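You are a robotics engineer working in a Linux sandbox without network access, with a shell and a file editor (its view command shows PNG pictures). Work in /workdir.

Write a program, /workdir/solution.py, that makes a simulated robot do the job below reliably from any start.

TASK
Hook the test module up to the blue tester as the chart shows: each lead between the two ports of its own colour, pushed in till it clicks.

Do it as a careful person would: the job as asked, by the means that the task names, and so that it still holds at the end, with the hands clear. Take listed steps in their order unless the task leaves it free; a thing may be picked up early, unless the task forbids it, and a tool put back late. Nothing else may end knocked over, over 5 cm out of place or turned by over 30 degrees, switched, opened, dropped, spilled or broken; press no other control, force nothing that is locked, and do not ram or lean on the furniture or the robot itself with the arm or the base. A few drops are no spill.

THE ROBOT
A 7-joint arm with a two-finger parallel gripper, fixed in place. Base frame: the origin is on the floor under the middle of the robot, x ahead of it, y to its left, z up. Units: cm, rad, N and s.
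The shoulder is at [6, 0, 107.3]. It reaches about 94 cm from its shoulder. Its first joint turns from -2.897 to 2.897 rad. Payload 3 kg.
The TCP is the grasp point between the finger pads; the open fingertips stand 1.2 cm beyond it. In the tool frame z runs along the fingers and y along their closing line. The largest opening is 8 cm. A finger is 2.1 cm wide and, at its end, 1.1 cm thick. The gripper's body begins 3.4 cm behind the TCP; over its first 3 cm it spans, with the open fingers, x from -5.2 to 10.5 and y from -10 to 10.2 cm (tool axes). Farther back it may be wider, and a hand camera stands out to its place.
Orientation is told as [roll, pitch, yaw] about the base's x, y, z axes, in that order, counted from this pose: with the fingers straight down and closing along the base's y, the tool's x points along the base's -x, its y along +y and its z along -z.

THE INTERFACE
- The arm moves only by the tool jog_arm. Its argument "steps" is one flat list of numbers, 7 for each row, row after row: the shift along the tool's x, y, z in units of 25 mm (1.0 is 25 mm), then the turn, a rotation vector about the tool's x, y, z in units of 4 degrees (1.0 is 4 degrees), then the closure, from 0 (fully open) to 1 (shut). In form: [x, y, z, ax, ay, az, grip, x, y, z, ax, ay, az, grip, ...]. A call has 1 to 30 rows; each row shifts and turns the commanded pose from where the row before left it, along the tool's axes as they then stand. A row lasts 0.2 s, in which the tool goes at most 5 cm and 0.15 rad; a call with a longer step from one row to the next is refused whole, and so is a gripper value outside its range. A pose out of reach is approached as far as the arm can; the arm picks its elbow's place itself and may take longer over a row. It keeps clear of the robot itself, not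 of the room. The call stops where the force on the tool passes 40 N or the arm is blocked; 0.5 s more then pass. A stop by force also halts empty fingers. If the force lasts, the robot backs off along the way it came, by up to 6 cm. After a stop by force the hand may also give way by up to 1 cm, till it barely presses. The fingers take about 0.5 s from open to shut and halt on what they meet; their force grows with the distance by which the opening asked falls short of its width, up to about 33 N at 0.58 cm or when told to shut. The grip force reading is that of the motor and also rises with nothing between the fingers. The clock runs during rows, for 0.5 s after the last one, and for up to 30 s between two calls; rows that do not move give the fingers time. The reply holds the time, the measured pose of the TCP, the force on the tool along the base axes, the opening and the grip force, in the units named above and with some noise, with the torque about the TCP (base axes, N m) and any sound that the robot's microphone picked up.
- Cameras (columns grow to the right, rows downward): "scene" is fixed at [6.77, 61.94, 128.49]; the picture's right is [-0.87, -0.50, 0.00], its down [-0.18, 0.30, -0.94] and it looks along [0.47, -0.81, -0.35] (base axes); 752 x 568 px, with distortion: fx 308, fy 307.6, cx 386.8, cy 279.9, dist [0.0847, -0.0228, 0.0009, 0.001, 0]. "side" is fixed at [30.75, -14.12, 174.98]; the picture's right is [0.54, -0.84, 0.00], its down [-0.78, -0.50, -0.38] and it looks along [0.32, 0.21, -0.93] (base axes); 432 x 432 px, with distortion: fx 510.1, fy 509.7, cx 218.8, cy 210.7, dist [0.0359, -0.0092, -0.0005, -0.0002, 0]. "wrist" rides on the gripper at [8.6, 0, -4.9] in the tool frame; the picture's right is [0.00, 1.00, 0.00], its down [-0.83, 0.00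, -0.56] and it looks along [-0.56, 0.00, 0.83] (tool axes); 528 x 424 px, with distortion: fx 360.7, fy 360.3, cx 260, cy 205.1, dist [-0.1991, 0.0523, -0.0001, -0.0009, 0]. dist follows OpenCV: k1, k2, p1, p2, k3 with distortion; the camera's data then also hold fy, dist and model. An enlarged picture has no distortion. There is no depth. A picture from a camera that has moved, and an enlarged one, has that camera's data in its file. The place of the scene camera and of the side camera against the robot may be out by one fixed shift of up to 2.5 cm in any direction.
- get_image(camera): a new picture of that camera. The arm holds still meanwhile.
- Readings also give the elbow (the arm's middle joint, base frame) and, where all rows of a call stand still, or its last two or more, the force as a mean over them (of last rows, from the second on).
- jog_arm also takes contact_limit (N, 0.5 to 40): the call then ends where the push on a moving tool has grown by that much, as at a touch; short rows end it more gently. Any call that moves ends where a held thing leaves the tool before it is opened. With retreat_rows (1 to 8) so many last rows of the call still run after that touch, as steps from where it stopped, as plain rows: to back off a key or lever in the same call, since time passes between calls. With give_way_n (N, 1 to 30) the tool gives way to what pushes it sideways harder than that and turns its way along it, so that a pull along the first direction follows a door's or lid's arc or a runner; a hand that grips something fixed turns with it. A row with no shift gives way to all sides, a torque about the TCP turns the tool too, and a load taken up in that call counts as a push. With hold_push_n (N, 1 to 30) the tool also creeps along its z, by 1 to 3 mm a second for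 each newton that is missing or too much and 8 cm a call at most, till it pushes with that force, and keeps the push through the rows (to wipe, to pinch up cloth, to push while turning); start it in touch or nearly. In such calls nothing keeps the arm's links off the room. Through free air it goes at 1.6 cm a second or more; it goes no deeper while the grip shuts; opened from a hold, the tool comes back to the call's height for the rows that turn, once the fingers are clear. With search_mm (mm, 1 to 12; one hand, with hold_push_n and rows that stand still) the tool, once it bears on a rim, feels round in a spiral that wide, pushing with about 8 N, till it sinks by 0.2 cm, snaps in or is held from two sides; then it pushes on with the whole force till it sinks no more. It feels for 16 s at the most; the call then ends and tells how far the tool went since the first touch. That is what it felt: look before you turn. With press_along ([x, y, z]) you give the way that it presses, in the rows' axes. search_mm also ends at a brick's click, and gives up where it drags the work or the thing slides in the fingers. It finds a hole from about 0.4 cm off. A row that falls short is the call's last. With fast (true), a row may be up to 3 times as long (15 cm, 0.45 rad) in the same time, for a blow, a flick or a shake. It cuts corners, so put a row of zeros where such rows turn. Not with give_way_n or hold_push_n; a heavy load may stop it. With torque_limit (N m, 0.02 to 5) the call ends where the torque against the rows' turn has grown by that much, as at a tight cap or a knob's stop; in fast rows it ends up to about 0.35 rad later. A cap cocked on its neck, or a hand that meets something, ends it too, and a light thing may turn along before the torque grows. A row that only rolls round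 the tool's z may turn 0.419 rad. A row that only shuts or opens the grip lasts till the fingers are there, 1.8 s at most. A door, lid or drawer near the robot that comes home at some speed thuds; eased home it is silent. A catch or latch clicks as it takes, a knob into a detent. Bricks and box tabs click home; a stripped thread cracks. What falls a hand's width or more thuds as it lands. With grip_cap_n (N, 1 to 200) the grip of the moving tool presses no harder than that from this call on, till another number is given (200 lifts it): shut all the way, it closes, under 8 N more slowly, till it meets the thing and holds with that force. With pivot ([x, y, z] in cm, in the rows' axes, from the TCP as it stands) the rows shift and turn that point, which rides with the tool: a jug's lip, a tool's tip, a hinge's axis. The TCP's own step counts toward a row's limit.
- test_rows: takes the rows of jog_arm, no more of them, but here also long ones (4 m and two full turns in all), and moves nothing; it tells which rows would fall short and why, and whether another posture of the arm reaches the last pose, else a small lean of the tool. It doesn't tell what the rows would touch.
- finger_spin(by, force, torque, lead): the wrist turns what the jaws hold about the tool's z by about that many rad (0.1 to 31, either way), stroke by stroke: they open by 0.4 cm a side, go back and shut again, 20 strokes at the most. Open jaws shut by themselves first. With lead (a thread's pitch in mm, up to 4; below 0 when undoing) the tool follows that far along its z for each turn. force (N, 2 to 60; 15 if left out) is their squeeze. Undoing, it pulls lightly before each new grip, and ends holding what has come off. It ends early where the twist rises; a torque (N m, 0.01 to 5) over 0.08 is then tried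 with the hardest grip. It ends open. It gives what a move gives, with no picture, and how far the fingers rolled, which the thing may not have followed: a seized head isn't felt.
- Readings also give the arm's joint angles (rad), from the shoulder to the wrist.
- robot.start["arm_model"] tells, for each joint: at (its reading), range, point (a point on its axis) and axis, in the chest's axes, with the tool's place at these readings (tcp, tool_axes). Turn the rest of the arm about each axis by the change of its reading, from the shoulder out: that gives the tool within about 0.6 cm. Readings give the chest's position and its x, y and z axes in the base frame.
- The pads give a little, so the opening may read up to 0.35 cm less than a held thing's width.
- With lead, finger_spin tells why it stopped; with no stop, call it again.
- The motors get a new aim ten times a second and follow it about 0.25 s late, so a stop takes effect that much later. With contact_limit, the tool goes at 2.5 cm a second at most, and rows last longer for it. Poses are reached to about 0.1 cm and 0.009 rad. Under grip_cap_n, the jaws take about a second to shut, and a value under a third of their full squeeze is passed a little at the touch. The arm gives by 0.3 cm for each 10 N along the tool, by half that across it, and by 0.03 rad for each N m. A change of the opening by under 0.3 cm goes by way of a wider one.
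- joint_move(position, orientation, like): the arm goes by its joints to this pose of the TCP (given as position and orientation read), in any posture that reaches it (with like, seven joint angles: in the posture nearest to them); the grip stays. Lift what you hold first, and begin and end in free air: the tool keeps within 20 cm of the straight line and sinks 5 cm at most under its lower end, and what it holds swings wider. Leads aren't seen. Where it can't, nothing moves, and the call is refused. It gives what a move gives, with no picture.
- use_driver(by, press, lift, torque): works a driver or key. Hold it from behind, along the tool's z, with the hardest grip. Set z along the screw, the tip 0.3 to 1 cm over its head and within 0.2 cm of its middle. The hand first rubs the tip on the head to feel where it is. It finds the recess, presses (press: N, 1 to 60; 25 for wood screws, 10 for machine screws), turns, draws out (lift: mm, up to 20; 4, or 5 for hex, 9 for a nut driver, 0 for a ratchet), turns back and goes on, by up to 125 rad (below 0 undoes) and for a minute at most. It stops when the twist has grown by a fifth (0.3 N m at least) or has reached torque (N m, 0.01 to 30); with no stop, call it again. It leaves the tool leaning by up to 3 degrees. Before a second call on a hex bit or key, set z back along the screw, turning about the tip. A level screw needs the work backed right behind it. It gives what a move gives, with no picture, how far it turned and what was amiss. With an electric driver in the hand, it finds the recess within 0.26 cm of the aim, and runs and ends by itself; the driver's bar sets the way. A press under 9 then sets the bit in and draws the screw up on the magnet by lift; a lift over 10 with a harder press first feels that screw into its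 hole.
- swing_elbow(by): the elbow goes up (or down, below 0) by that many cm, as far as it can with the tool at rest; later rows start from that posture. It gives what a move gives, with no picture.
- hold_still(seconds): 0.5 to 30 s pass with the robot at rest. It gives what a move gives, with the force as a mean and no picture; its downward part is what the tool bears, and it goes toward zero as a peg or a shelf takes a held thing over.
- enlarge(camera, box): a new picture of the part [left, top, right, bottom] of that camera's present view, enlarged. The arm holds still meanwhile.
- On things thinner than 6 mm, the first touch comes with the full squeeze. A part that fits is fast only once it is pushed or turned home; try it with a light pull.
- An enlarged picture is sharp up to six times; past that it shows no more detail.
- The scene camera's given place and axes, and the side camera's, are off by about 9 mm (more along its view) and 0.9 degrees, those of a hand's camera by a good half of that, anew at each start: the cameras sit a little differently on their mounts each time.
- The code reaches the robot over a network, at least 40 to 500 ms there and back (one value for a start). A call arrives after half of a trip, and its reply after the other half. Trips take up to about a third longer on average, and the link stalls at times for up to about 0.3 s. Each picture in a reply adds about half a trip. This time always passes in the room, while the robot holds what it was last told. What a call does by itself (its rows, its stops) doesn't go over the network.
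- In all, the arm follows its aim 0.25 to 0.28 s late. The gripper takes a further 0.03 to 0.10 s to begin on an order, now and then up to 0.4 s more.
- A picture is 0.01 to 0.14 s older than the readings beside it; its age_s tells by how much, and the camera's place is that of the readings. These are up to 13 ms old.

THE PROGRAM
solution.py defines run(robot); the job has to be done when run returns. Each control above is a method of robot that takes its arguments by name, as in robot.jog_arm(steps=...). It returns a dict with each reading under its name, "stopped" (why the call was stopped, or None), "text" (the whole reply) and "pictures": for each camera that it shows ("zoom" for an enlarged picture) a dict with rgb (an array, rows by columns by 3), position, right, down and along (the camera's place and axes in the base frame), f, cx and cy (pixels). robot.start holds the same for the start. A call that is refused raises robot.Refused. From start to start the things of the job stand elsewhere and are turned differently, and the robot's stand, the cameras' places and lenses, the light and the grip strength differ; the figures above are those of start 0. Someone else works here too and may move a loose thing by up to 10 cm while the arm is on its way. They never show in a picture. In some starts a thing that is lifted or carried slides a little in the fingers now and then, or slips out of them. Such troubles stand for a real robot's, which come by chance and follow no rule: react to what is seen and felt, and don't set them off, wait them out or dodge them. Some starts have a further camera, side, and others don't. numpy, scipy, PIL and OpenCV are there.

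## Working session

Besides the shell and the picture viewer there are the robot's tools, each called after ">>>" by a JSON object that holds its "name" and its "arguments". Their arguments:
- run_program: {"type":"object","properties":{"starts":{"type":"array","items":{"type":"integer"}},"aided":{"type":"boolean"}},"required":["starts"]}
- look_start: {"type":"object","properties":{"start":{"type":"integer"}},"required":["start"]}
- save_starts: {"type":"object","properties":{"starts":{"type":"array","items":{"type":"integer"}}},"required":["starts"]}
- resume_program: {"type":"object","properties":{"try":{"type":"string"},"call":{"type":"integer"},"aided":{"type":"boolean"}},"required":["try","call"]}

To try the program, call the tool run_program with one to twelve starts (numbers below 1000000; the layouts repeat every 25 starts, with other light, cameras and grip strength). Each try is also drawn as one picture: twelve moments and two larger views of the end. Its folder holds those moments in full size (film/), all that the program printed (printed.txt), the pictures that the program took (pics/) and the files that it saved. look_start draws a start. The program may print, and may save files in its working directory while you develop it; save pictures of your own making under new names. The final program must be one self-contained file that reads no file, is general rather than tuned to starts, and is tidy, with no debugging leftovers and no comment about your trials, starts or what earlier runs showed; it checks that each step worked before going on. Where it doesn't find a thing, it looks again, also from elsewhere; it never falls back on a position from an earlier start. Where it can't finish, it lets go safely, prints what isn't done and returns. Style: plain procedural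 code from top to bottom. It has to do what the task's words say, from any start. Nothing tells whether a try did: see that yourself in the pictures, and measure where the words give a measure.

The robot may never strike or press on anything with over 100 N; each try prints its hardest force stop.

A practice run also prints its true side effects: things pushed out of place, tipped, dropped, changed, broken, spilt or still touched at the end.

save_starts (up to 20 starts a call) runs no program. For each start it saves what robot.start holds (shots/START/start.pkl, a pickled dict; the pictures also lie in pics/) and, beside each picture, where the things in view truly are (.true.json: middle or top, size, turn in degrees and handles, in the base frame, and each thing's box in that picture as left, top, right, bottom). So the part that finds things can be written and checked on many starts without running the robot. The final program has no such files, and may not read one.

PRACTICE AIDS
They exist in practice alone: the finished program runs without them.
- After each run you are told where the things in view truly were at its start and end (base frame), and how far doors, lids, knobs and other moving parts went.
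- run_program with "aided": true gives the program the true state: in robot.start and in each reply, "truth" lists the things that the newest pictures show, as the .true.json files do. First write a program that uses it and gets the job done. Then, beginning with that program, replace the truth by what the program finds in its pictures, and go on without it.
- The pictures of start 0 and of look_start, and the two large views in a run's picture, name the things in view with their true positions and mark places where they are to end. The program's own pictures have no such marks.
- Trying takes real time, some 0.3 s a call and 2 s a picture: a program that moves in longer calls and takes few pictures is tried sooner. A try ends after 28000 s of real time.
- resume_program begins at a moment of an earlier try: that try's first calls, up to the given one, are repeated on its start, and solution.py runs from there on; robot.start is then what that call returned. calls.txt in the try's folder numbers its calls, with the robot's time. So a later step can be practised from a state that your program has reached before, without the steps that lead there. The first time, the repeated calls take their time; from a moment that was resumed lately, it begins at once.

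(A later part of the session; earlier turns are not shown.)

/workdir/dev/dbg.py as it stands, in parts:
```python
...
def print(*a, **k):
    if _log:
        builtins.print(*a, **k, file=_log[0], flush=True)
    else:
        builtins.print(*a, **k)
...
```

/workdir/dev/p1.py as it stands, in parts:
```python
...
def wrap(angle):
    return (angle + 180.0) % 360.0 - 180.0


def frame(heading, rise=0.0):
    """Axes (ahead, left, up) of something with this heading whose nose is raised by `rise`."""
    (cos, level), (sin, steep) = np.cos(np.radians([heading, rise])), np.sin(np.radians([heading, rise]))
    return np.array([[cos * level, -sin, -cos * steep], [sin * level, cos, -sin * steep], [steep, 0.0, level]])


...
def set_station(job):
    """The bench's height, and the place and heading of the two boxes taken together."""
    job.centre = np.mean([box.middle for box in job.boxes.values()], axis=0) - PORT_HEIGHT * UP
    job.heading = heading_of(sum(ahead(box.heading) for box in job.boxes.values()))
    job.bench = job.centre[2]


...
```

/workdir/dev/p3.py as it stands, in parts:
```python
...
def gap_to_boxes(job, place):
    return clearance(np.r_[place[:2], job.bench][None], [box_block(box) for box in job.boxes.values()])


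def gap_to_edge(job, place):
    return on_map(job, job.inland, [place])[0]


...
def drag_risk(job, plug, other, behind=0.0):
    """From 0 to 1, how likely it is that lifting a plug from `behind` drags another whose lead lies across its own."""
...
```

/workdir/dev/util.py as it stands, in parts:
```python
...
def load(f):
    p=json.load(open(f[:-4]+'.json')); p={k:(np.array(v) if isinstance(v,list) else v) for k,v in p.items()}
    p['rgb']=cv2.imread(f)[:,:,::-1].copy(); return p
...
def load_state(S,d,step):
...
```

View /tmp/m.png

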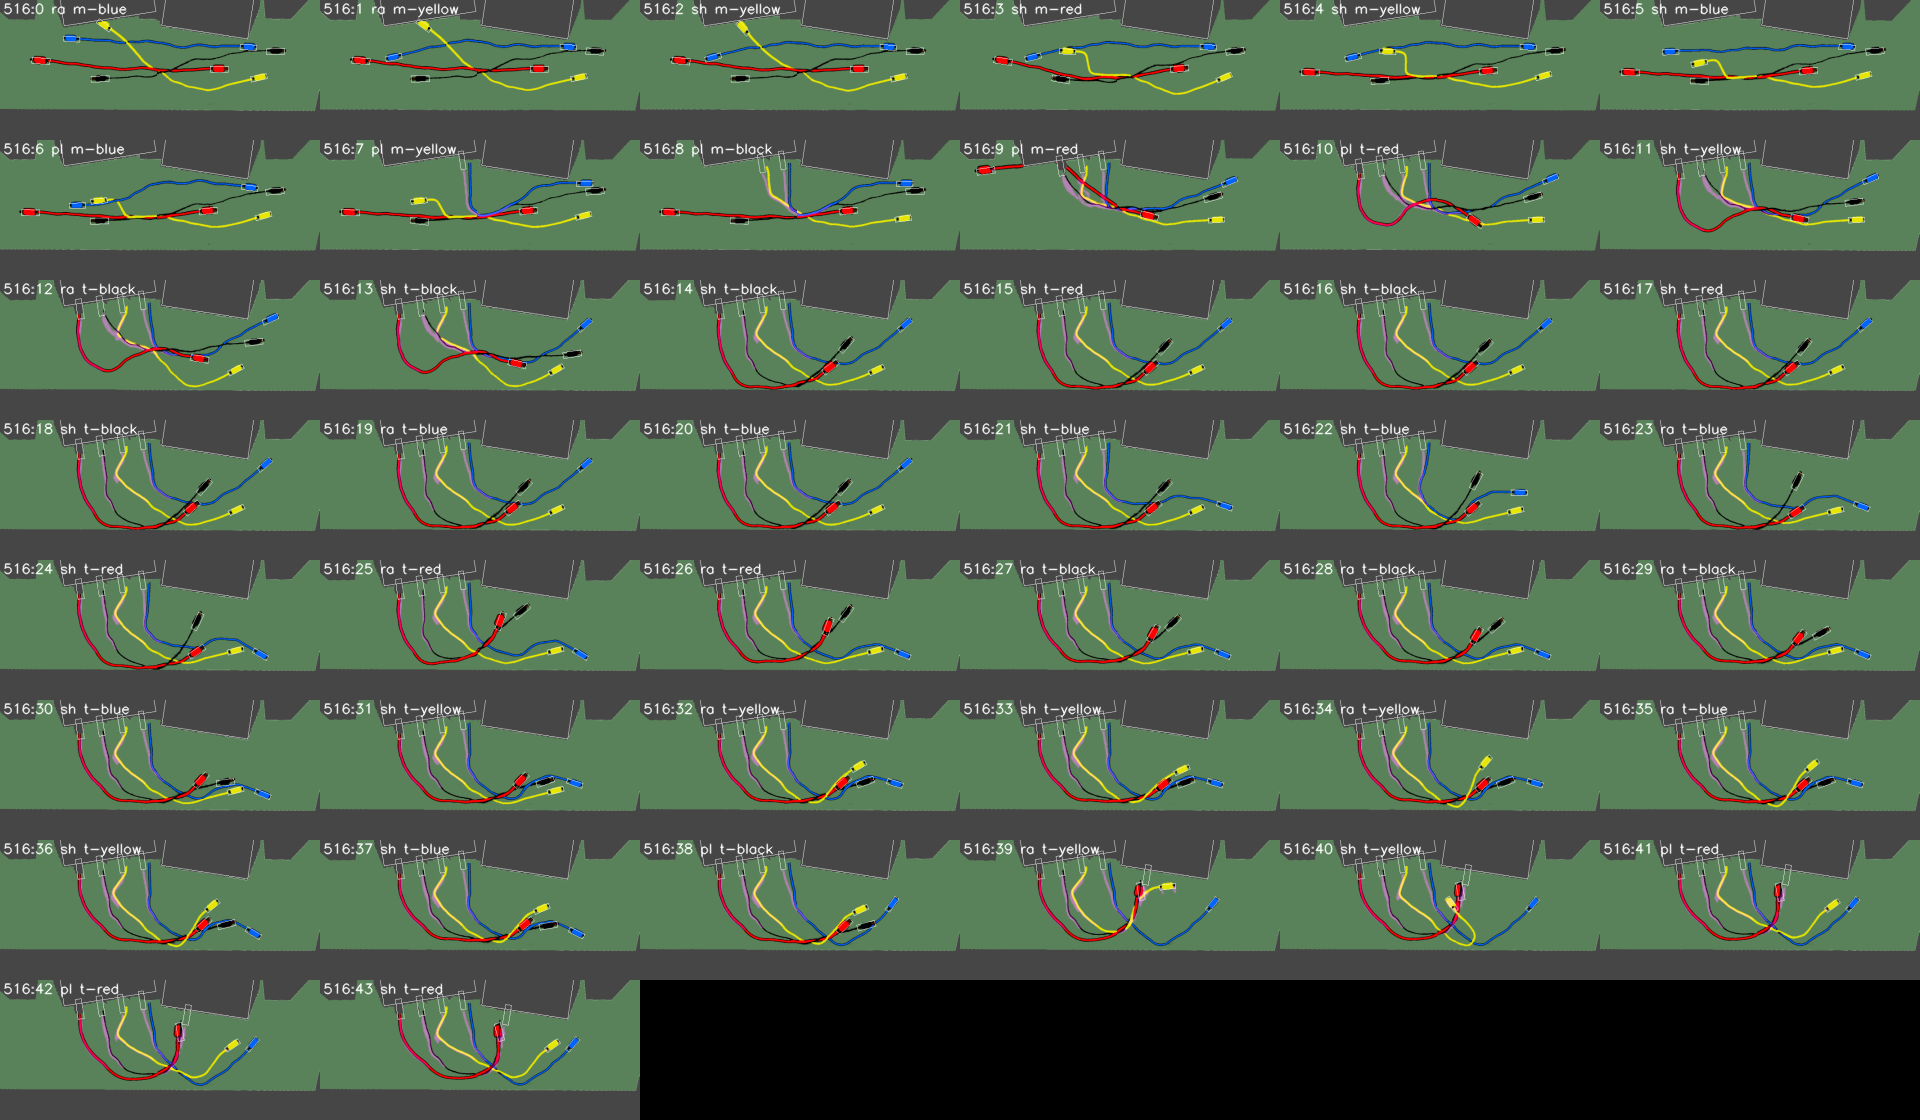

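```bash
cd /workdir; grep -A8 '^10 plug_in' runs/021_start516/log.txt; head -c 600 runs/021_start516/calls.txt; echo; grep -h 'snaps 0' -B3 runs/0{17,18,19,20,21}*/log.txt | cut -c1-330 | grep -v look | head -60
```

```text
10 plug_in tester red t 560.7 4 / 4
  look q0.90 d[ 0.73 -0.06  0.01] h-0.4 r0.1
  look q1.00 d[ 0.48 -0.05  0.18] h-2.6 r4.0
  grip 1.95 [-0.   -0.02  0.  ] F[-0.1, -0.4, 0.8] c0.1 body1 turn 0 tilt 30.0 op 3.8 cov False
  carry h0.0 True None 1.92 F[-0.3, 0.5, -0.3] q[ 0.1  0.5 -0.   2.3  0.6 -0.2 -0.3]
  push True 1.32:2 1.31:7 1.31:10 1.31:13 1.29:20 M[-0.04 -0.03 -0.03]  search [-0.14  0.05 -0.3 ] op 1.94 0.14:5 0.14:11 0.14:10 0.09:15 0.05:16 0.01:21 -0.25:21 -0.29:23  STOP {} stopped in row 1: the force on the tool passed its limit at 40 N (the readings are from after the stop); the commanded pose is now the measured one [66.87 -1.33 79.49] [ 0.089  0.634  0.     2.218  0.525 -0.237 -0.304]
 snaps 0
  failed at [ 0.1   0.06 -0.03] None 1.94
  carry h0.0 True None 1.94 F[-0.4, 0.1, 0.3] q[ 1.3  1.2 -1.3  2.2  0.8  1.1  1.6]
1 1.2 s joint_move
2 2.4 s hold_still
3 2.5 s get_image
4 4.5 s joint_move
5 5.7 s hold_still
6 5.8 s get_image
7 7.7 s joint_move
8 8.8 s hold_still
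9 8.9 s get_image
10 11.0 s jog_arm
11 12.2 s hold_still
12 12.3 s get_image
13 16.1 s jog_arm
14 17.2 s hold_still
15 17.3 s get_image
16 20.0 s jog_arm
17 21.2 s hold_still
18 21.3 s get_image
19 23.1 s jog_arm
20 25.0 s joint_move
21 26.1 s hold_still
22 26.2 s get_image
23 28.8 s jog_arm
24 30.0 s hold_still
25 30.1 s get_image
26 33.6 s jog_arm
27 34.8 s hold_still
28 34.9 s get_image
29 37.9 s jog_arm
30 39.1 s hold_still
31 39.2 s get_imag
  grip 1.95 [-0.   -0.02  0.  ] F[-0.1, -0.4, 0.8] c0.1 body1 turn 0 tilt 30.0 op 3.8 cov False
  carry h0.0 True None 1.92 F[-0.3, 0.5, -0.3] q[ 0.1  0.5 -0.   2.3  0.6 -0.2 -0.3]
  push True 1.32:2 1.31:7 1.31:10 1.31:13 1.29:20 M[-0.04 -0.03 -0.03]  search [-0.14  0.05 -0.3 ] op 1.94 0.14:5 0.14:11 0.14:10 0.09:15 0.05:16 0.01:21 -0.25:21 -0.29:23  STOP {} stopped in row 1: the force on the tool passed its limit at 40 N (the readings are from after the stop); the commanded pose is now the measured one [
 snaps 0grep: runs/017*/log.txt: No such file or directory
grep: runs/018*/log.txt: No such file or directory
```

```bash
cd /workdir; cat > /tmp/rests.py <<'E'
import sys,glob,re,pickle,gzip; sys.path.insert(0,'dev'); sys.path.insert(0,'/tmp')
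from util import *; import sol as S; from sol import *
import types
for d in sorted(glob.glob('runs/02[01]_start*')):
    notes=pickle.load(open(d+'/notes.pkl','rb')); log=open(d+'/log.txt').read()
    mv=[(int(m[1]),m[2],(m[3],m[4]),float(m[5])) for m in re.finditer(r'^(\d+) (\w+) (\w+) (\w+) t ([\d.]+)',log,re.M)]
    blocks=re.split(r'^\d+ \w+ \w+ \w+ t ',log,flags=re.M)[1:]
    for name,t,r in notes:
        if name!='rest' or r is None: continue
        i,a,port,_=[m for m in mv if m[3]<t][-1]
        try: st=pickle.load(gzip.open(f'{d}/state{i+1:02d}.pkl.gz')); s0=pickle.load(gzip.open(f'{d}/state{i:02d}.pkl.gz'))
        except FileNotFoundError: continue
        job=types.SimpleNamespace(boxes=st['boxes'],inland=st['inland'].astype(np.float32)); set_station(job)
        p=[q for q in st['plugs'] if q.port==port]; p0=[q for q in s0['plugs'] if q.port==port]
        g=re.search(r' c[\d.]+ (\w+-?\d+) turn (-?\d+)',blocks[i])
        if not p: continue
        p=p[0]; F=frame(r.heading)
        print(d[5:],i,port[0][0],port[1],g[1],g[2],'cost %.1f'%r.cost,'edge %.0f->%.0f'%(gap_to_edge(job,r.middle),gap_to_edge(job,p.middle)),'err',((p.middle-r.middle)@F)[:2].round(0),'dh %.0f'%wrap(p.heading-r.heading),'moved %.0f'%np.linalg.norm(r.middle-p0[0].middle),'ready' if p.ready else 'NOT', '' if 'carry h' in blocks[i] and ' False ' not in blocks[i].split('carry h')[1][:12] else 'CARRYFAIL')
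E
python /tmp/rests.py | cut -c1-150
```

```text
020_start401 0 t red body0 0 cost 1.2 edge 7->7 err [0. 0.] dh 2 moved 5 ready 
020_start401 3 m blue lead8 -60 cost 3.2 edge 21->20 err [-1.  1.] dh 2 moved 13 ready 
020_start401 6 t blue lead6 45 cost 3.9 edge 22->22 err [ 0. -0.] dh -0 moved 12 ready 
020_start401 8 t yellow body0 30 cost 3.8 edge 20->22 err [ 2. -1.] dh -26 moved 10 ready 
020_start401 12 t blue body0 0 cost 3.3 edge 22->22 err [0. 0.] dh -0 moved 4 ready 
020_start401 14 t blue body0 0 cost 3.3 edge 21->21 err [-0.  1.] dh 3 moved 4 ready 
020_start401 15 t blue body0 0 cost 3.5 edge 15->15 err [ 0. -0.] dh 34 moved 6 ready 
020_start401 16 t black body0 -15 cost 3.0 edge 19->19 err [ 1. -0.] dh 9 moved 18 ready 
020_start401 18 t yellow body0 15 cost 1.0 edge 9->9 err [1. 1.] dh 14 moved 6 ready 
020_start401 19 t yellow body0 0 cost 2.1 edge 14->14 err [ 1. -0.] dh -19 moved 5 ready 
020_start401 21 t blue body0 0 cost 3.2 edge 10->10 err [0. 0.] dh 9 moved 29 ready 
020_start401 22 t red boot3 0 cost 0.7 edge 18->18 err [ 0. -0.] dh 5 moved 13 ready 
020_start404 4 t red boot3 0 cost 0.8 edge 8->8 err [ 0. -0.] dh -1 moved 4 ready 
020_start404 5 t black body0 0 cost 2.5 edge 13->13 err [ 1. -1.] dh -18 moved 4 ready 
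020_start404 6 m black body0 0 cost 0.2 edge 13->13 err [-0.  0.] dh -4 moved 4 ready 
020_start404 11 t black body0 0 cost 2.6 edge 11->11 err [0. 1.] dh 9 moved 5 ready 
020_start404 13 t black body0 0 cost 0.7 edge 10->9 err [ 0. -0.] dh 9 moved 2 ready 
020_start404 14 t blue lead6 45 cost 4.0 edge 9->9 err [ 1. -0.] dh -5 moved 14 ready 
020_start410 0 m red body0 0 cost 1.8 edge 7->7 err [-0.  0.] dh 6 moved 10 ready 
020_start410 2 m yellow body0 15 cost 3.2 edge 10->10 err [0. 0.] dh 0 moved 3 ready 
020_start410 3 m blue body0 -45 cost 3.7 edge 12->11 err [2. 1.] dh 10 moved 4 ready 
020_start410 5 t black body0 0 cost 2.9 edge 10->11 err [-0.  0.] dh 5 moved 7 ready 
020_start410 7 t yellow body0 30 cost 0.1 edge 12->12 err [0. 0.] dh 4 moved 4 ready 
020_start410 8 t blue lead12 45 cost 3.7 edge 10->17 err [-2.  6.] dh 43 moved 15 ready 
020_start410 11 m black body0 -15 cost 2.7 edge 20->19 err [-1.  5.] dh 2 moved 23 ready 
020_start410 12 m red body0 0 cost 0.6 edge 9->8 err [-3.  2.] dh -35 moved 13 ready 
020_start410 13 m black lead18 0 cost 4.3 edge 14->19 err [-0. -5.] dh -47 moved 6 ready 
020_start410 16 m red lead6 15 cost 2.6 edge 7->2 err [-22.  10.] dh 95 moved 23 NOT CARRYFAIL
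020_start410 17 m red lead6 15 cost 2.6 edge 7->2 err [-23.  11.] dh 97 moved 24 NOT CARRYFAIL
020_start410 18 t blue body0 0 cost 1.6 edge 6->6 err [1. 0.] dh -13 moved 10 ready 
020_start410 19 m red lead12 0 cost 3.4 edge 6->2 err [-21.   9.] dh 94 moved 25 NOT CARRYFAIL
020_start410 20 t yellow body0 0 cost 2.3 edge 15->15 err [0. 0.] dh 14 moved 3 ready 
020_start410 22 t yellow body0 0 cost 2.2 edge 11->12 err [1. 0.] dh 24 moved 6 ready 
020_start410 23 m red lead6 0 cost 2.3 edge 9->2 err [-1.  7.] dh 87 moved 8 NOT CARRYFAIL
020_start410 25 t blue body0 0 cost 2.9 edge 15->16 err [ 1. -0.] dh 27 moved 14 ready 
020_start410 29 m red lead12 -60 cost 3.2 edge 12->2 err [-6.  9.] dh 108 moved 12 NOT CARRYFAIL
020_start410 30 m red lead12 240 cost 2.8 edge 8->2 err [-17.  -9.] dh -61 moved 20 NOT CARRYFAIL
020_start410 31 m red lead12 0 cost 3.2 edge 12->2 err [-7.  9.] dh 109 moved 12 NOT CARRYFAIL
020_start410 33 m red lead12 0 cost 3.3 edge 13->2 err [-6. 10.] dh 104 moved 12 NOT CARRYFAIL
020_start410 35 m red lead10 0 cost 2.9 edge 13->3 err [-5. 10.] dh 101 moved 11 NOT CARRYFAIL
020_start410 37 m red lead10 0 cost 2.9 edge 13->2 err [-4. 10.] dh 99 moved 11 NOT CARRYFAIL
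020_start410 39 m red lead10 0 cost 3.0 edge 13->3 err [-3. 10.] dh 99 moved 11 NOT CARRYFAIL
020_start410 41 m red lead12 0 cost 3.2 edge 13->2 err [-6. 10.] dh 107 moved 11 NOT CARRYFAIL
020_start411 1 m blue lead8 -45 cost 0.8 edge 10->10 err [ 0. -0.] dh -4 moved 11 ready 
020_start411 3 t blue body0 0 cost 3.2 edge 9->8 err [ 1. -1.] dh -38 moved 16 ready 
020_start411 4 m black body0 15 cost 0.6 edge 10->10 err [0. 0.] dh -7 moved 9 ready 
020_start411 12 t blue body0 -15 cost 1.7 edge 8->8 err [2. 1.] dh 33 moved 7 ready 
020_start417 0 m red body0 0 cost 2.7 edge 14->14 err [ 0. -0.] dh -1 moved 6 ready 
020_start417 2 m blue body0 -30 cost 2.4 edge 24->24 err [1. 3.] dh 35 moved 8 NOT 
020_start417 3 m blue body0 -30 cost 2.0 edge 24->24 err [0. 0.] dh -15 moved 19 ready 
020_start417 6 t blue body0 30 cost 2.7 edge 20->20 err [ 0. -0.] dh -22 moved 7 ready 
020_start417 9 t blue body0 30 cost 2.6 edge 21->22 err [ 0. -0.] dh -4 moved 5 ready 
020_start419 3 t blue body0 30 cost 2.2 edge 19->18 err [-0. -1.] dh 1 moved 6 ready 
020_start419 7 t red body0 0 cost 0.8 edge 17->16 err [ 0. -0.] dh -2 moved 14 ready 
020_start420 3 t yellow body0 165 cost 1.8 edge 11->11 err [2. 0.] dh -28 moved 18 ready 
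020_start420 9 t yellow body0 0 cost 1.3 edge 20->20 err [ 0. -0.] dh 2 moved 10 ready 
020_start421 2 m black body0 -15 cost 0.3 edge 12->12 err [-0. -0.] dh -2 moved 6 ready 
020_start421 3 t blue body0 165 cost 0.9 edge 13->14 err [0. 1.] dh -6 moved 11 ready 
020_start421 4 m yellow body0 -45 cost 0.1 edge 17->17 err [1. 0.] dh -8 moved 6 ready 
020_start421 7 t yellow body0 165 cost 4.8 edge 6->5 err [ 3. -0.] dh -29 moved 19 ready 
020_start421 10 t red body0 0 cost 1.3 edge 16->17 err [ 0. -0.] dh -0 moved 15 ready 
020_start421 12 t yellow body0 -30 cost 3.5 edge 21->22 err [ 1. -1.] dh -21 moved 15 ready 
020_start422 0 m yellow body0 0 cost 0.5 edge 9->9 err [ 0. -0.] dh 1 moved 9 ready 
020_start422 3 m black body0 225 cost 4.6 edge 7->7 err [-1. -0.] dh -1 moved 11 ready 
020_start422 9 t blue body0 0 cost 1.1 edge 8->8 err [0. 0.] dh -7 moved 8 ready 
020_start423 2 t blue body0 180 cost 1.7 edge 14->13 err [0. 1.] dh 13 moved 15 ready 
020_start424 4 t yellow body-1 0 cost 6.3 edge 9->9 err [-0. -0.] dh 1 moved 11 ready 
020_start424 7 t red body0 0 cost 2.2 edge 18->19 err [ 0. -0.] dh -35 moved 17 ready 
021_start501 0 t red body0 0 cost 1.2 edge 7->7 err [0. 0.] dh 1 moved 5 ready 
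021_start501 3 m blue lead8 -60 cost 3.1 edge 21->21 err [-1.  2.] dh 5 moved 12 ready 
021_start502 0 m black body0 0 cost 0.3 edge 9->9 err [0. 0.] dh -2 moved 3 ready 
021_start502 1 m yellow body0 15 cost 3.5 edge 10->10 err [0. 0.] dh -1 moved 6 ready 
021_start502 3 m blue lead8 -60 cost 4.1 edge 19->19 err [0. 4.] dh 12 moved 12 ready 
021_start502 5 t blue body0 150 cost 3.1 edge 12->12 err [1. 0.] dh 22 moved 14 ready 
021_start502 7 m red body0 0 cost 5.9 edge 4->5 err [ 0. -0.] dh -1 moved 4 ready 
021_start502 11 t blue body0 0 cost 1.8 edge 8->8 err [0. 0.] dh 3 moved 5 ready 
021_start505 2 m yellow body0 0 cost 4.3 edge 9->9 err [ 0. -0.] dh -0 moved 3 ready 
021_start505 4 m blue lead8 -45 cost 3.1 edge 11->11 err [0. 0.] dh -5 moved 14 ready 
021_start505 9 t black body0 0 cost 0.5 edge 9->9 err [0. 0.] dh 20 moved 5 ready 
021_start505 10 t red body0 0 cost 1.9 edge 21->19 err [-2. -4.] dh -42 moved 20 ready 
021_start505 13 t blue body0 -15 cost 1.4 edge 16->16 err [0. 0.] dh -2 moved 10 ready 
021_start506 0 m red body0 0 cost 4.2 edge 8->8 err [ 0. -0.] dh -4 moved 7 ready 
021_start506 3 m blue lead8 -60 cost 4.9 edge 4->4 err [-1.  1.] dh 10 moved 19 ready 
021_start506 4 m yellow lead6 -45 cost 2.2 edge 18->18 err [2. 3.] dh 10 moved 8 ready 
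021_start506 11 t blue body0 165 cost 0.8 edge 16->16 err [-0. -0.] dh -13 moved 9 ready 
021_start508 1 m black body0 -30 cost 1.2 edge 9->9 err [0. 0.] dh -1 moved 17 ready 
021_start508 8 t blue body0 0 cost 1.9 edge 17->17 err [0. 0.] dh -2 moved 5 ready 
021_start509 7 t yellow body0 30 cost 5.9 edge 16->18 err [ 3. -0.] dh 43 moved 9 ready 
021_start510 0 m red body0 0 cost 1.8 edge 7->7 err [-0. -0.] dh 2 moved 10 ready 
021_start510 2 m yellow body0 15 cost 3.1 edge 11->11 err [0. 0.] dh 4 moved 7 ready 
021_start510 3 m blue body0 -45 cost 4.0 edge 20->21 err [1. 5.] dh 44 moved 7 NOT 
021_start510 6 t black body0 0 cost 3.6 edge 11->12 err [-0.  0.] dh 1 moved 7 ready 
021_start510 8 t blue lead8 60 cost 3.1 edge 10->9 err [ 1. -1.] dh -19 moved 15 ready 
021_start510 10 t blue body0 165 cost 3.7 edge 6->7 err [0. 0.] dh -5 moved 15 ready 
021_start510 11 m black body0 0 cost 5.4 edge 5->5 err [ 0. -0.] dh 1 moved 8 ready 
021_start511 1 m blue lead8 -45 cost 0.9 edge 9->10 err [ 0. -0.] dh -2 moved 11 ready 
021_start511 8 t blue body0 0 cost 2.1 edge 8->8 err [0. 0.] dh 11 moved 14 ready 
021_start512 0 m black body0 0 cost 0.9 edge 7->7 err [ 0. -0.] dh 0 moved 4 ready 
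021_start512 3 m yellow body-1 0 cost 1.8 edge 8->8 err [ 0. -0.] dh 1 moved 9 ready 
021_start512 7 t black body0 0 cost 3.3 edge 13->14 err [1. 0.] dh 36 moved 18 ready 
021_start512 8 t yellow body0 0 cost 4.3 edge 10->11 err [0. 1.] dh -8 moved 5 ready 
021_start512 10 t black body1 0 cost 2.8 edge 11->12 err [1. 1.] dh 52 moved 2 ready 
021_start512 12 t black body0 -15 cost 3.4 edge 19->18 err [-1. -3.] dh -24 moved 8 ready 
021_start512 15 t black body0 0 cost 2.3 edge 18->18 err [-0.  0.] dh -3 moved 4 ready 
021_start512 18 t yellow boot3 15 cost 6.4 edge 12->12 err [ 1. -1.] dh -1 moved 7 ready 
021_start512 19 t black body0 0 cost 1.2 edge 14->14 err [1. 0.] dh 29 moved 3 ready 
021_start512 21 t yellow lead6 30 cost 7.4 edge 16->16 err [ 1. -1.] dh 3 moved 8 ready 
021_start512 22 t blue boot3 165 cost 1.1 edge 10->11 err [1. 1.] dh 12 moved 13 ready 
021_start512 23 t blue body0 0 cost 2.2 edge 8->8 err [0. 0.] dh 6 moved 4 ready 
021_start512 24 t blue body0 0 cost 1.6 edge 10->11 err [0. 0.] dh 10 moved 7 ready 
021_start512 25 t red body-1 -15 cost 2.0 edge 11->11 err [-0. -0.] dh 1 moved 6 ready 
021_start513 2 m red lead16 -15 cost 1.9 edge 11->11 err [-0. -0.] dh -5 moved 7 ready 
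021_start513 3 t yellow body0 45 cost 6.8 edge 16->24 err [4. 9.] dh 51 moved 9 NOT CARRYFAIL
021_start513 5 m yellow lead10 -60 cost 5.6 edge 5->1 err [5. 5.] dh 20 moved 20 ready 
021_start513 6 m yellow body0 0 cost 5.5 edge 5->4 err [1. 1.] dh 6 moved 6 ready 
021_start513 7 t blue body0 0 cost 2.4 edge 15->15 err [ 1. -0.] dh -24 moved 5 ready 
021_start513 8 m yellow body0 0 cost 5.0 edge 5->1 err [3. 4.] dh 26 moved 7 ready 
021_start513 9 m yellow body0 0 cost 4.7 edge 5->2 err [-19.   2.] dh 65 moved 7 NOT 
021_start513 10 m black body0 0 cost 1.3 edge 7->7 err [-0. -0.] dh 1 moved 1 ready 
021_start513 14 t red body0 0 cost 1.3 edge 16->16 err [0. 0.] dh 0 moved 4 ready 
021_start513 16 t yellow body0 0 cost 8.1 edge 19->19 err [-0. -1.] dh 25 moved 5 ready 
021_start513 17 t red body0 0 cost 1.0 edge 18->18 err [ 0. -0.] dh -3 moved 5 ready 
021_start513 19 m yellow lead14 0 cost 3.9 edge 14->2 err [-3. 14.] dh 40 moved 13 NOT 
021_start513 20 t blue body0 15 cost 3.7 edge 11->11 err [0. 0.] dh 11 moved 22 ready 
021_start513 22 t blue body0 0 cost 0.2 edge 16->16 err [0. 0.] dh 8 moved 6 ready 
021_start513 24 t black body0 0 cost 0.2 edge 10->10 err [-0. -0.] dh -2 moved 3 ready 
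021_start515 1 t yellow body-1 -15 cost 1.2 edge 10->15 err [1. 5.] dh -10 moved 4 NOT CARRYFAIL
021_start515 10 t red body0 30 cost 1.5 edge 23->14 err [ -8. -12.] dh -68 moved 8 ready 
021_start516 2 m yellow boot3 -15 cost 1.9 edge 17->19 err [ 2. -2.] dh -3 moved 11 ready 
021_start516 3 m red body0 0 cost 1.4 edge 12->12 err [0. 0.] dh -1 moved 6 ready 
021_start516 4 m yellow body0 -15 cost 0.6 edge 15->16 err [ 1. -1.] dh 13 moved 5 ready 
021_start516 5 m blue body0 210 cost 2.4 edge 15->15 err [0. 0.] dh 2 moved 5 ready 
021_start516 11 t yellow body0 0 cost 1.8 edge 7->7 err [1. 0.] dh 27 moved 9 ready 
021_start516 13 t black body0 0 cost 3.3 edge 15->15 err [ 1. -0.] dh 28 moved 16 ready 
021_start516 14 t black body0 0 cost 1.4 edge 14->14 err [1. 0.] dh 46 moved 2 ready 
021_start516 16 t black body0 0 cost 1.5 edge 14->14 err [1. 0.] dh 49 moved 1 ready 
021_start516 18 t black body0 0 cost 1.5 edge 14->14 err [1. 0.] dh 45 moved 1 ready 
021_start516 20 t blue body0 150 cost 4.0 edge 8->8 err [1. 0.] dh 0 moved 14 ready 
021_start516 21 t blue body0 0 cost 4.0 edge 10->13 err [5. 4.] dh 18 moved 14 ready 
021_start516 22 t blue body0 0 cost 3.4 edge 8->8 err [0. 0.] dh -2 moved 9 ready 
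021_start516 24 t red body-1 0 cost 0.7 edge 18->16 err [-0. -1.] dh 28 moved 13 NOT 
021_start516 30 t blue body0 0 cost 4.6 edge 9->9 err [ 0. -0.] dh 0 moved 5 ready 
021_start516 31 t yellow body-1 0 cost 7.1 edge 14->15 err [0. 1.] dh 9 moved 9 ready 
021_start516 33 t yellow body0 0 cost 6.2 edge 14->16 err [2. 2.] dh 49 moved 7 ready 
021_start516 36 t yellow body0 0 cost 5.8 edge 14->14 err [ 0. -0.] dh 1 moved 3 ready 
021_start516 37 t blue body0 0 cost 3.3 edge 15->16 err [ 0. -0.] dh -28 moved 10 ready 
021_start516 40 t yellow body-1 0 cost 2.5 edge 15->15 err [-0. -0.] dh -5 moved 20 ready 
```

```bash
cd /workdir; ls -d runs/01[0-9]* | cut -c6-8 | uniq -c | tr '\n' ' '; nproc; cat > /tmp/drags.py <<'E'
import sys,glob,re,pickle,gzip; sys.path.insert(0,'dev'); sys.path.insert(0,'/tmp')
from util import *; import sol as S; from sol import *
from multiprocessing import Pool
def one(d):
    out=[]
    log=open(d+'/log.txt').read()
    mv=[(int(m[1]),m[2],(m[3],m[4]),float(m[5])) for m in re.finditer(r'^(\d+) (\w+) (\w+) (\w+) t ([\d.]+)',log,re.M)]
    blocks=re.split(r'^\d+ \w+ \w+ \w+ t ',log,flags=re.M)[1:]
    for (i,a,port,t),b in zip(mv,blocks):
        if a=='rake' or 'carry h' not in b: continue
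        try: st=pickle.load(gzip.open(f'{d}/state{i+1:02d}.pkl.gz')); job=load_state(S,d,i)
        except FileNotFoundError: continue
        me=[p for p in job.plugs if p.port==port]
        if not me: continue
        me=me[0]; g=re.search(r' c([\d.]+) ([a-z]+)(-?\d+) turn',b); behind=float(g[3])*(g[2]=='lead')
        for o in job.plugs:
            if o.colour==me.colour or not o.seen: continue
            n=[q for q in st['plugs'] if q.port==o.port]
            if not n: continue
            dist=np.linalg.norm(n[0].middle-o.middle); r=drag_risk(job,me,o,behind)
            if dist>4 or r>0.15: out.append(f"{d[5:].replace('_start','-')}:{i} {a[:2]} {port[0][0]}-{port[1]} {g[2]}{g[3]} -> {o.port[0][0]}-{o.colour} risk {r:.2f} moved {dist:.0f} box {gap_to_boxes(job,o.middle):.0f}->{gap_to_boxes(job,n[0].middle):.0f}")
    return out
with Pool(4) as p:
    for o in p.map(one,sorted(glob.glob('runs/019_start*')+glob.glob('runs/02[01]_start*'))):
        for l in o: print(l)
E
time python /tmp/drags.py
```

```text
      6 010       1 011      12 012       1 013       1 014       1 015      12 016       1 017       1 018      12 019 2
019-302:1 sh m-yellow body0 -> m-blue risk -0.00 moved 5 box 7->2
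019-306:12 pl m-black body1 -> m-red risk -0.00 moved 35 box 17->2
019-308:11 pl t-blue body1 -> t-yellow risk -0.00 moved 6 box 17->18
019-312:9 pl t-red body1 -> t-blue risk 0.19 moved 0 box 12->12
019-312:11 sh t-yellow boot3 -> t-blue risk -0.00 moved 5 box 12->15
019-312:12 sh t-yellow lead6 -> t-blue risk -0.00 moved 7 box 15->10
019-312:13 sh t-blue body-1 -> t-yellow risk 0.14 moved 4 box 12->15
019-313:3 sh t-yellow lead10 -> t-blue risk 0.20 moved 8 box 8->16
019-313:6 pl m-blue body1 -> m-yellow risk 0.17 moved 3 box 16->18
019-313:14 sh t-yellow body0 -> t-blue risk 0.16 moved 1 box 16->16
019-314:13 pl t-yellow body1 -> m-black risk -0.00 moved 5 box 16->14
019-316:5 sh t-black body0 -> t-blue risk -0.00 moved 5 box 3->6
020-401:16 sh t-black body0 -> t-red risk 0.00 moved 4 box 18->20
020-401:16 sh t-black body0 -> t-blue risk 0.29 moved 9 box 11->16
020-404:14 sh t-blue lead6 -> t-yellow risk 0.20 moved 3 box 8->10
020-410:11 sh m-black body0 -> m-red risk -0.00 moved 21 box 21->22
020-410:13 sh m-black lead18 -> m-red risk -0.00 moved 35 box 17->25
020-410:13 sh m-black lead18 -> t-blue risk 0.25 moved 8 box 12->20
020-410:15 pl m-black body1 -> t-yellow risk -0.00 moved 6 box 14->11
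020-410:15 pl m-black body1 -> t-blue risk -0.00 moved 5 box 20->17
020-410:19 sh m-red lead12 -> t-black risk 0.16 moved 7 box 12->17
020-410:20 sh t-yellow body0 -> t-blue risk 0.16 moved 0 box 18->18
020-417:11 pl t-red body1 -> t-yellow risk -0.00 moved 5 box 16->14
020-419:7 sh t-red body0 -> t-blue risk 0.17 moved 1 box 6->5
020-419:9 pl t-black body1 -> t-blue risk 0.26 moved 3 box 5->7
020-421:1 pl m-blue body1 -> m-black risk 0.23 moved 0 box 13->13
020-422:3 sh m-black body0 -> m-blue risk -0.00 moved 12 box 11->23
020-423:0 pl m-blue body1 -> m-yellow risk 0.24 moved 0 box 9->9
021-501:9 pl t-black body1 -> t-blue risk 0.21 moved 5 box 4->7
021-508:9 pl t-blue body1 -> t-yellow risk -0.00 moved 4 box 16->18
021-509:8 pl t-black body1 -> t-yellow risk 0.44 moved 5 box 10->7
021-512:6 pl m-red body1 -> t-yellow risk -0.00 moved 5 box 14->13
021-512:18 sh t-yellow boot3 -> t-black risk 0.24 moved 2 box 10->12
021-512:18 sh t-yellow boot3 -> t-blue risk -0.00 moved 6 box 15->11
021-512:21 sh t-yellow lead6 -> t-blue risk -0.00 moved 7 box 11->9
021-512:22 sh t-blue boot3 -> t-yellow risk 0.19 moved 2 box 10->10
021-512:24 sh t-blue body0 -> t-yellow risk 0.17 moved 4 box 10->8
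021-512:27 pl t-blue body1 -> t-yellow risk 0.08 moved 5 box 11->14
021-513:7 sh t-blue body0 -> m-yellow risk -0.00 moved 5 box 20->23
021-513:7 sh t-blue body0 -> t-yellow risk 0.32 moved 1 box 8->8
021-513:14 sh t-red body0 -> t-yellow risk 0.17 moved 0 box 14->14
021-513:14 sh t-red body0 -> t-blue risk 0.16 moved 0 box 15->15
021-513:16 sh t-yellow body0 -> t-blue risk 0.19 moved 1 box 15->14
021-513:19 sh m-yellow lead14 -> t-blue risk 0.24 moved 8 box 14->7
021-515:11 pl t-red body1 -> t-blue risk -0.00 moved 18 box 8->2
021-516:8 pl m-black body1 -> t-red risk 0.00 moved 7 box 13->15
021-516:8 pl m-black body1 -> m-red risk 0.00 moved 14 box 19->13
021-516:24 sh t-red body-1 -> t-black risk 0.26 moved 4 box 10->7
021-516:38 pl t-black body1 -> t-red risk 0.00 moved 14 box 18->8
021-516:38 pl t-black body1 -> t-yellow risk 0.00 moved 9 box 12->5
real	0m28.210s
user	0m51.031s
sys	0m1.595s
```

```bash
cd /workdir; cat > /tmp/pair.py <<'E'
import sys,cv2,numpy as np
ims=[]
for a in sys.argv[1:]:
    d,st=a.split(':'); 
    for s in st.split(','):
        im=cv2.imread(f"runs/{d.replace('-','_start')}/map{int(s):02d}.png")[30:300,60:700].copy()
        cv2.putText(im,f'{d}:{s}',(3,16),0,.55,(255,255,255),1,cv2.LINE_AA); ims.append(im)
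while len(ims)%3: ims.append(ims[0]*0)
cv2.imwrite('/tmp/m.png',np.vstack([np.hstack(ims[j:j+3]) for j in range(0,len(ims),3)]))
E
python /tmp/pair.py 019-306:11,12,13 020-410:11,12,13 021-515:10,11,12 021-516:7,8,9 021-516:37,38,39 020-422:2,3,4
```

```text
(no output)
```

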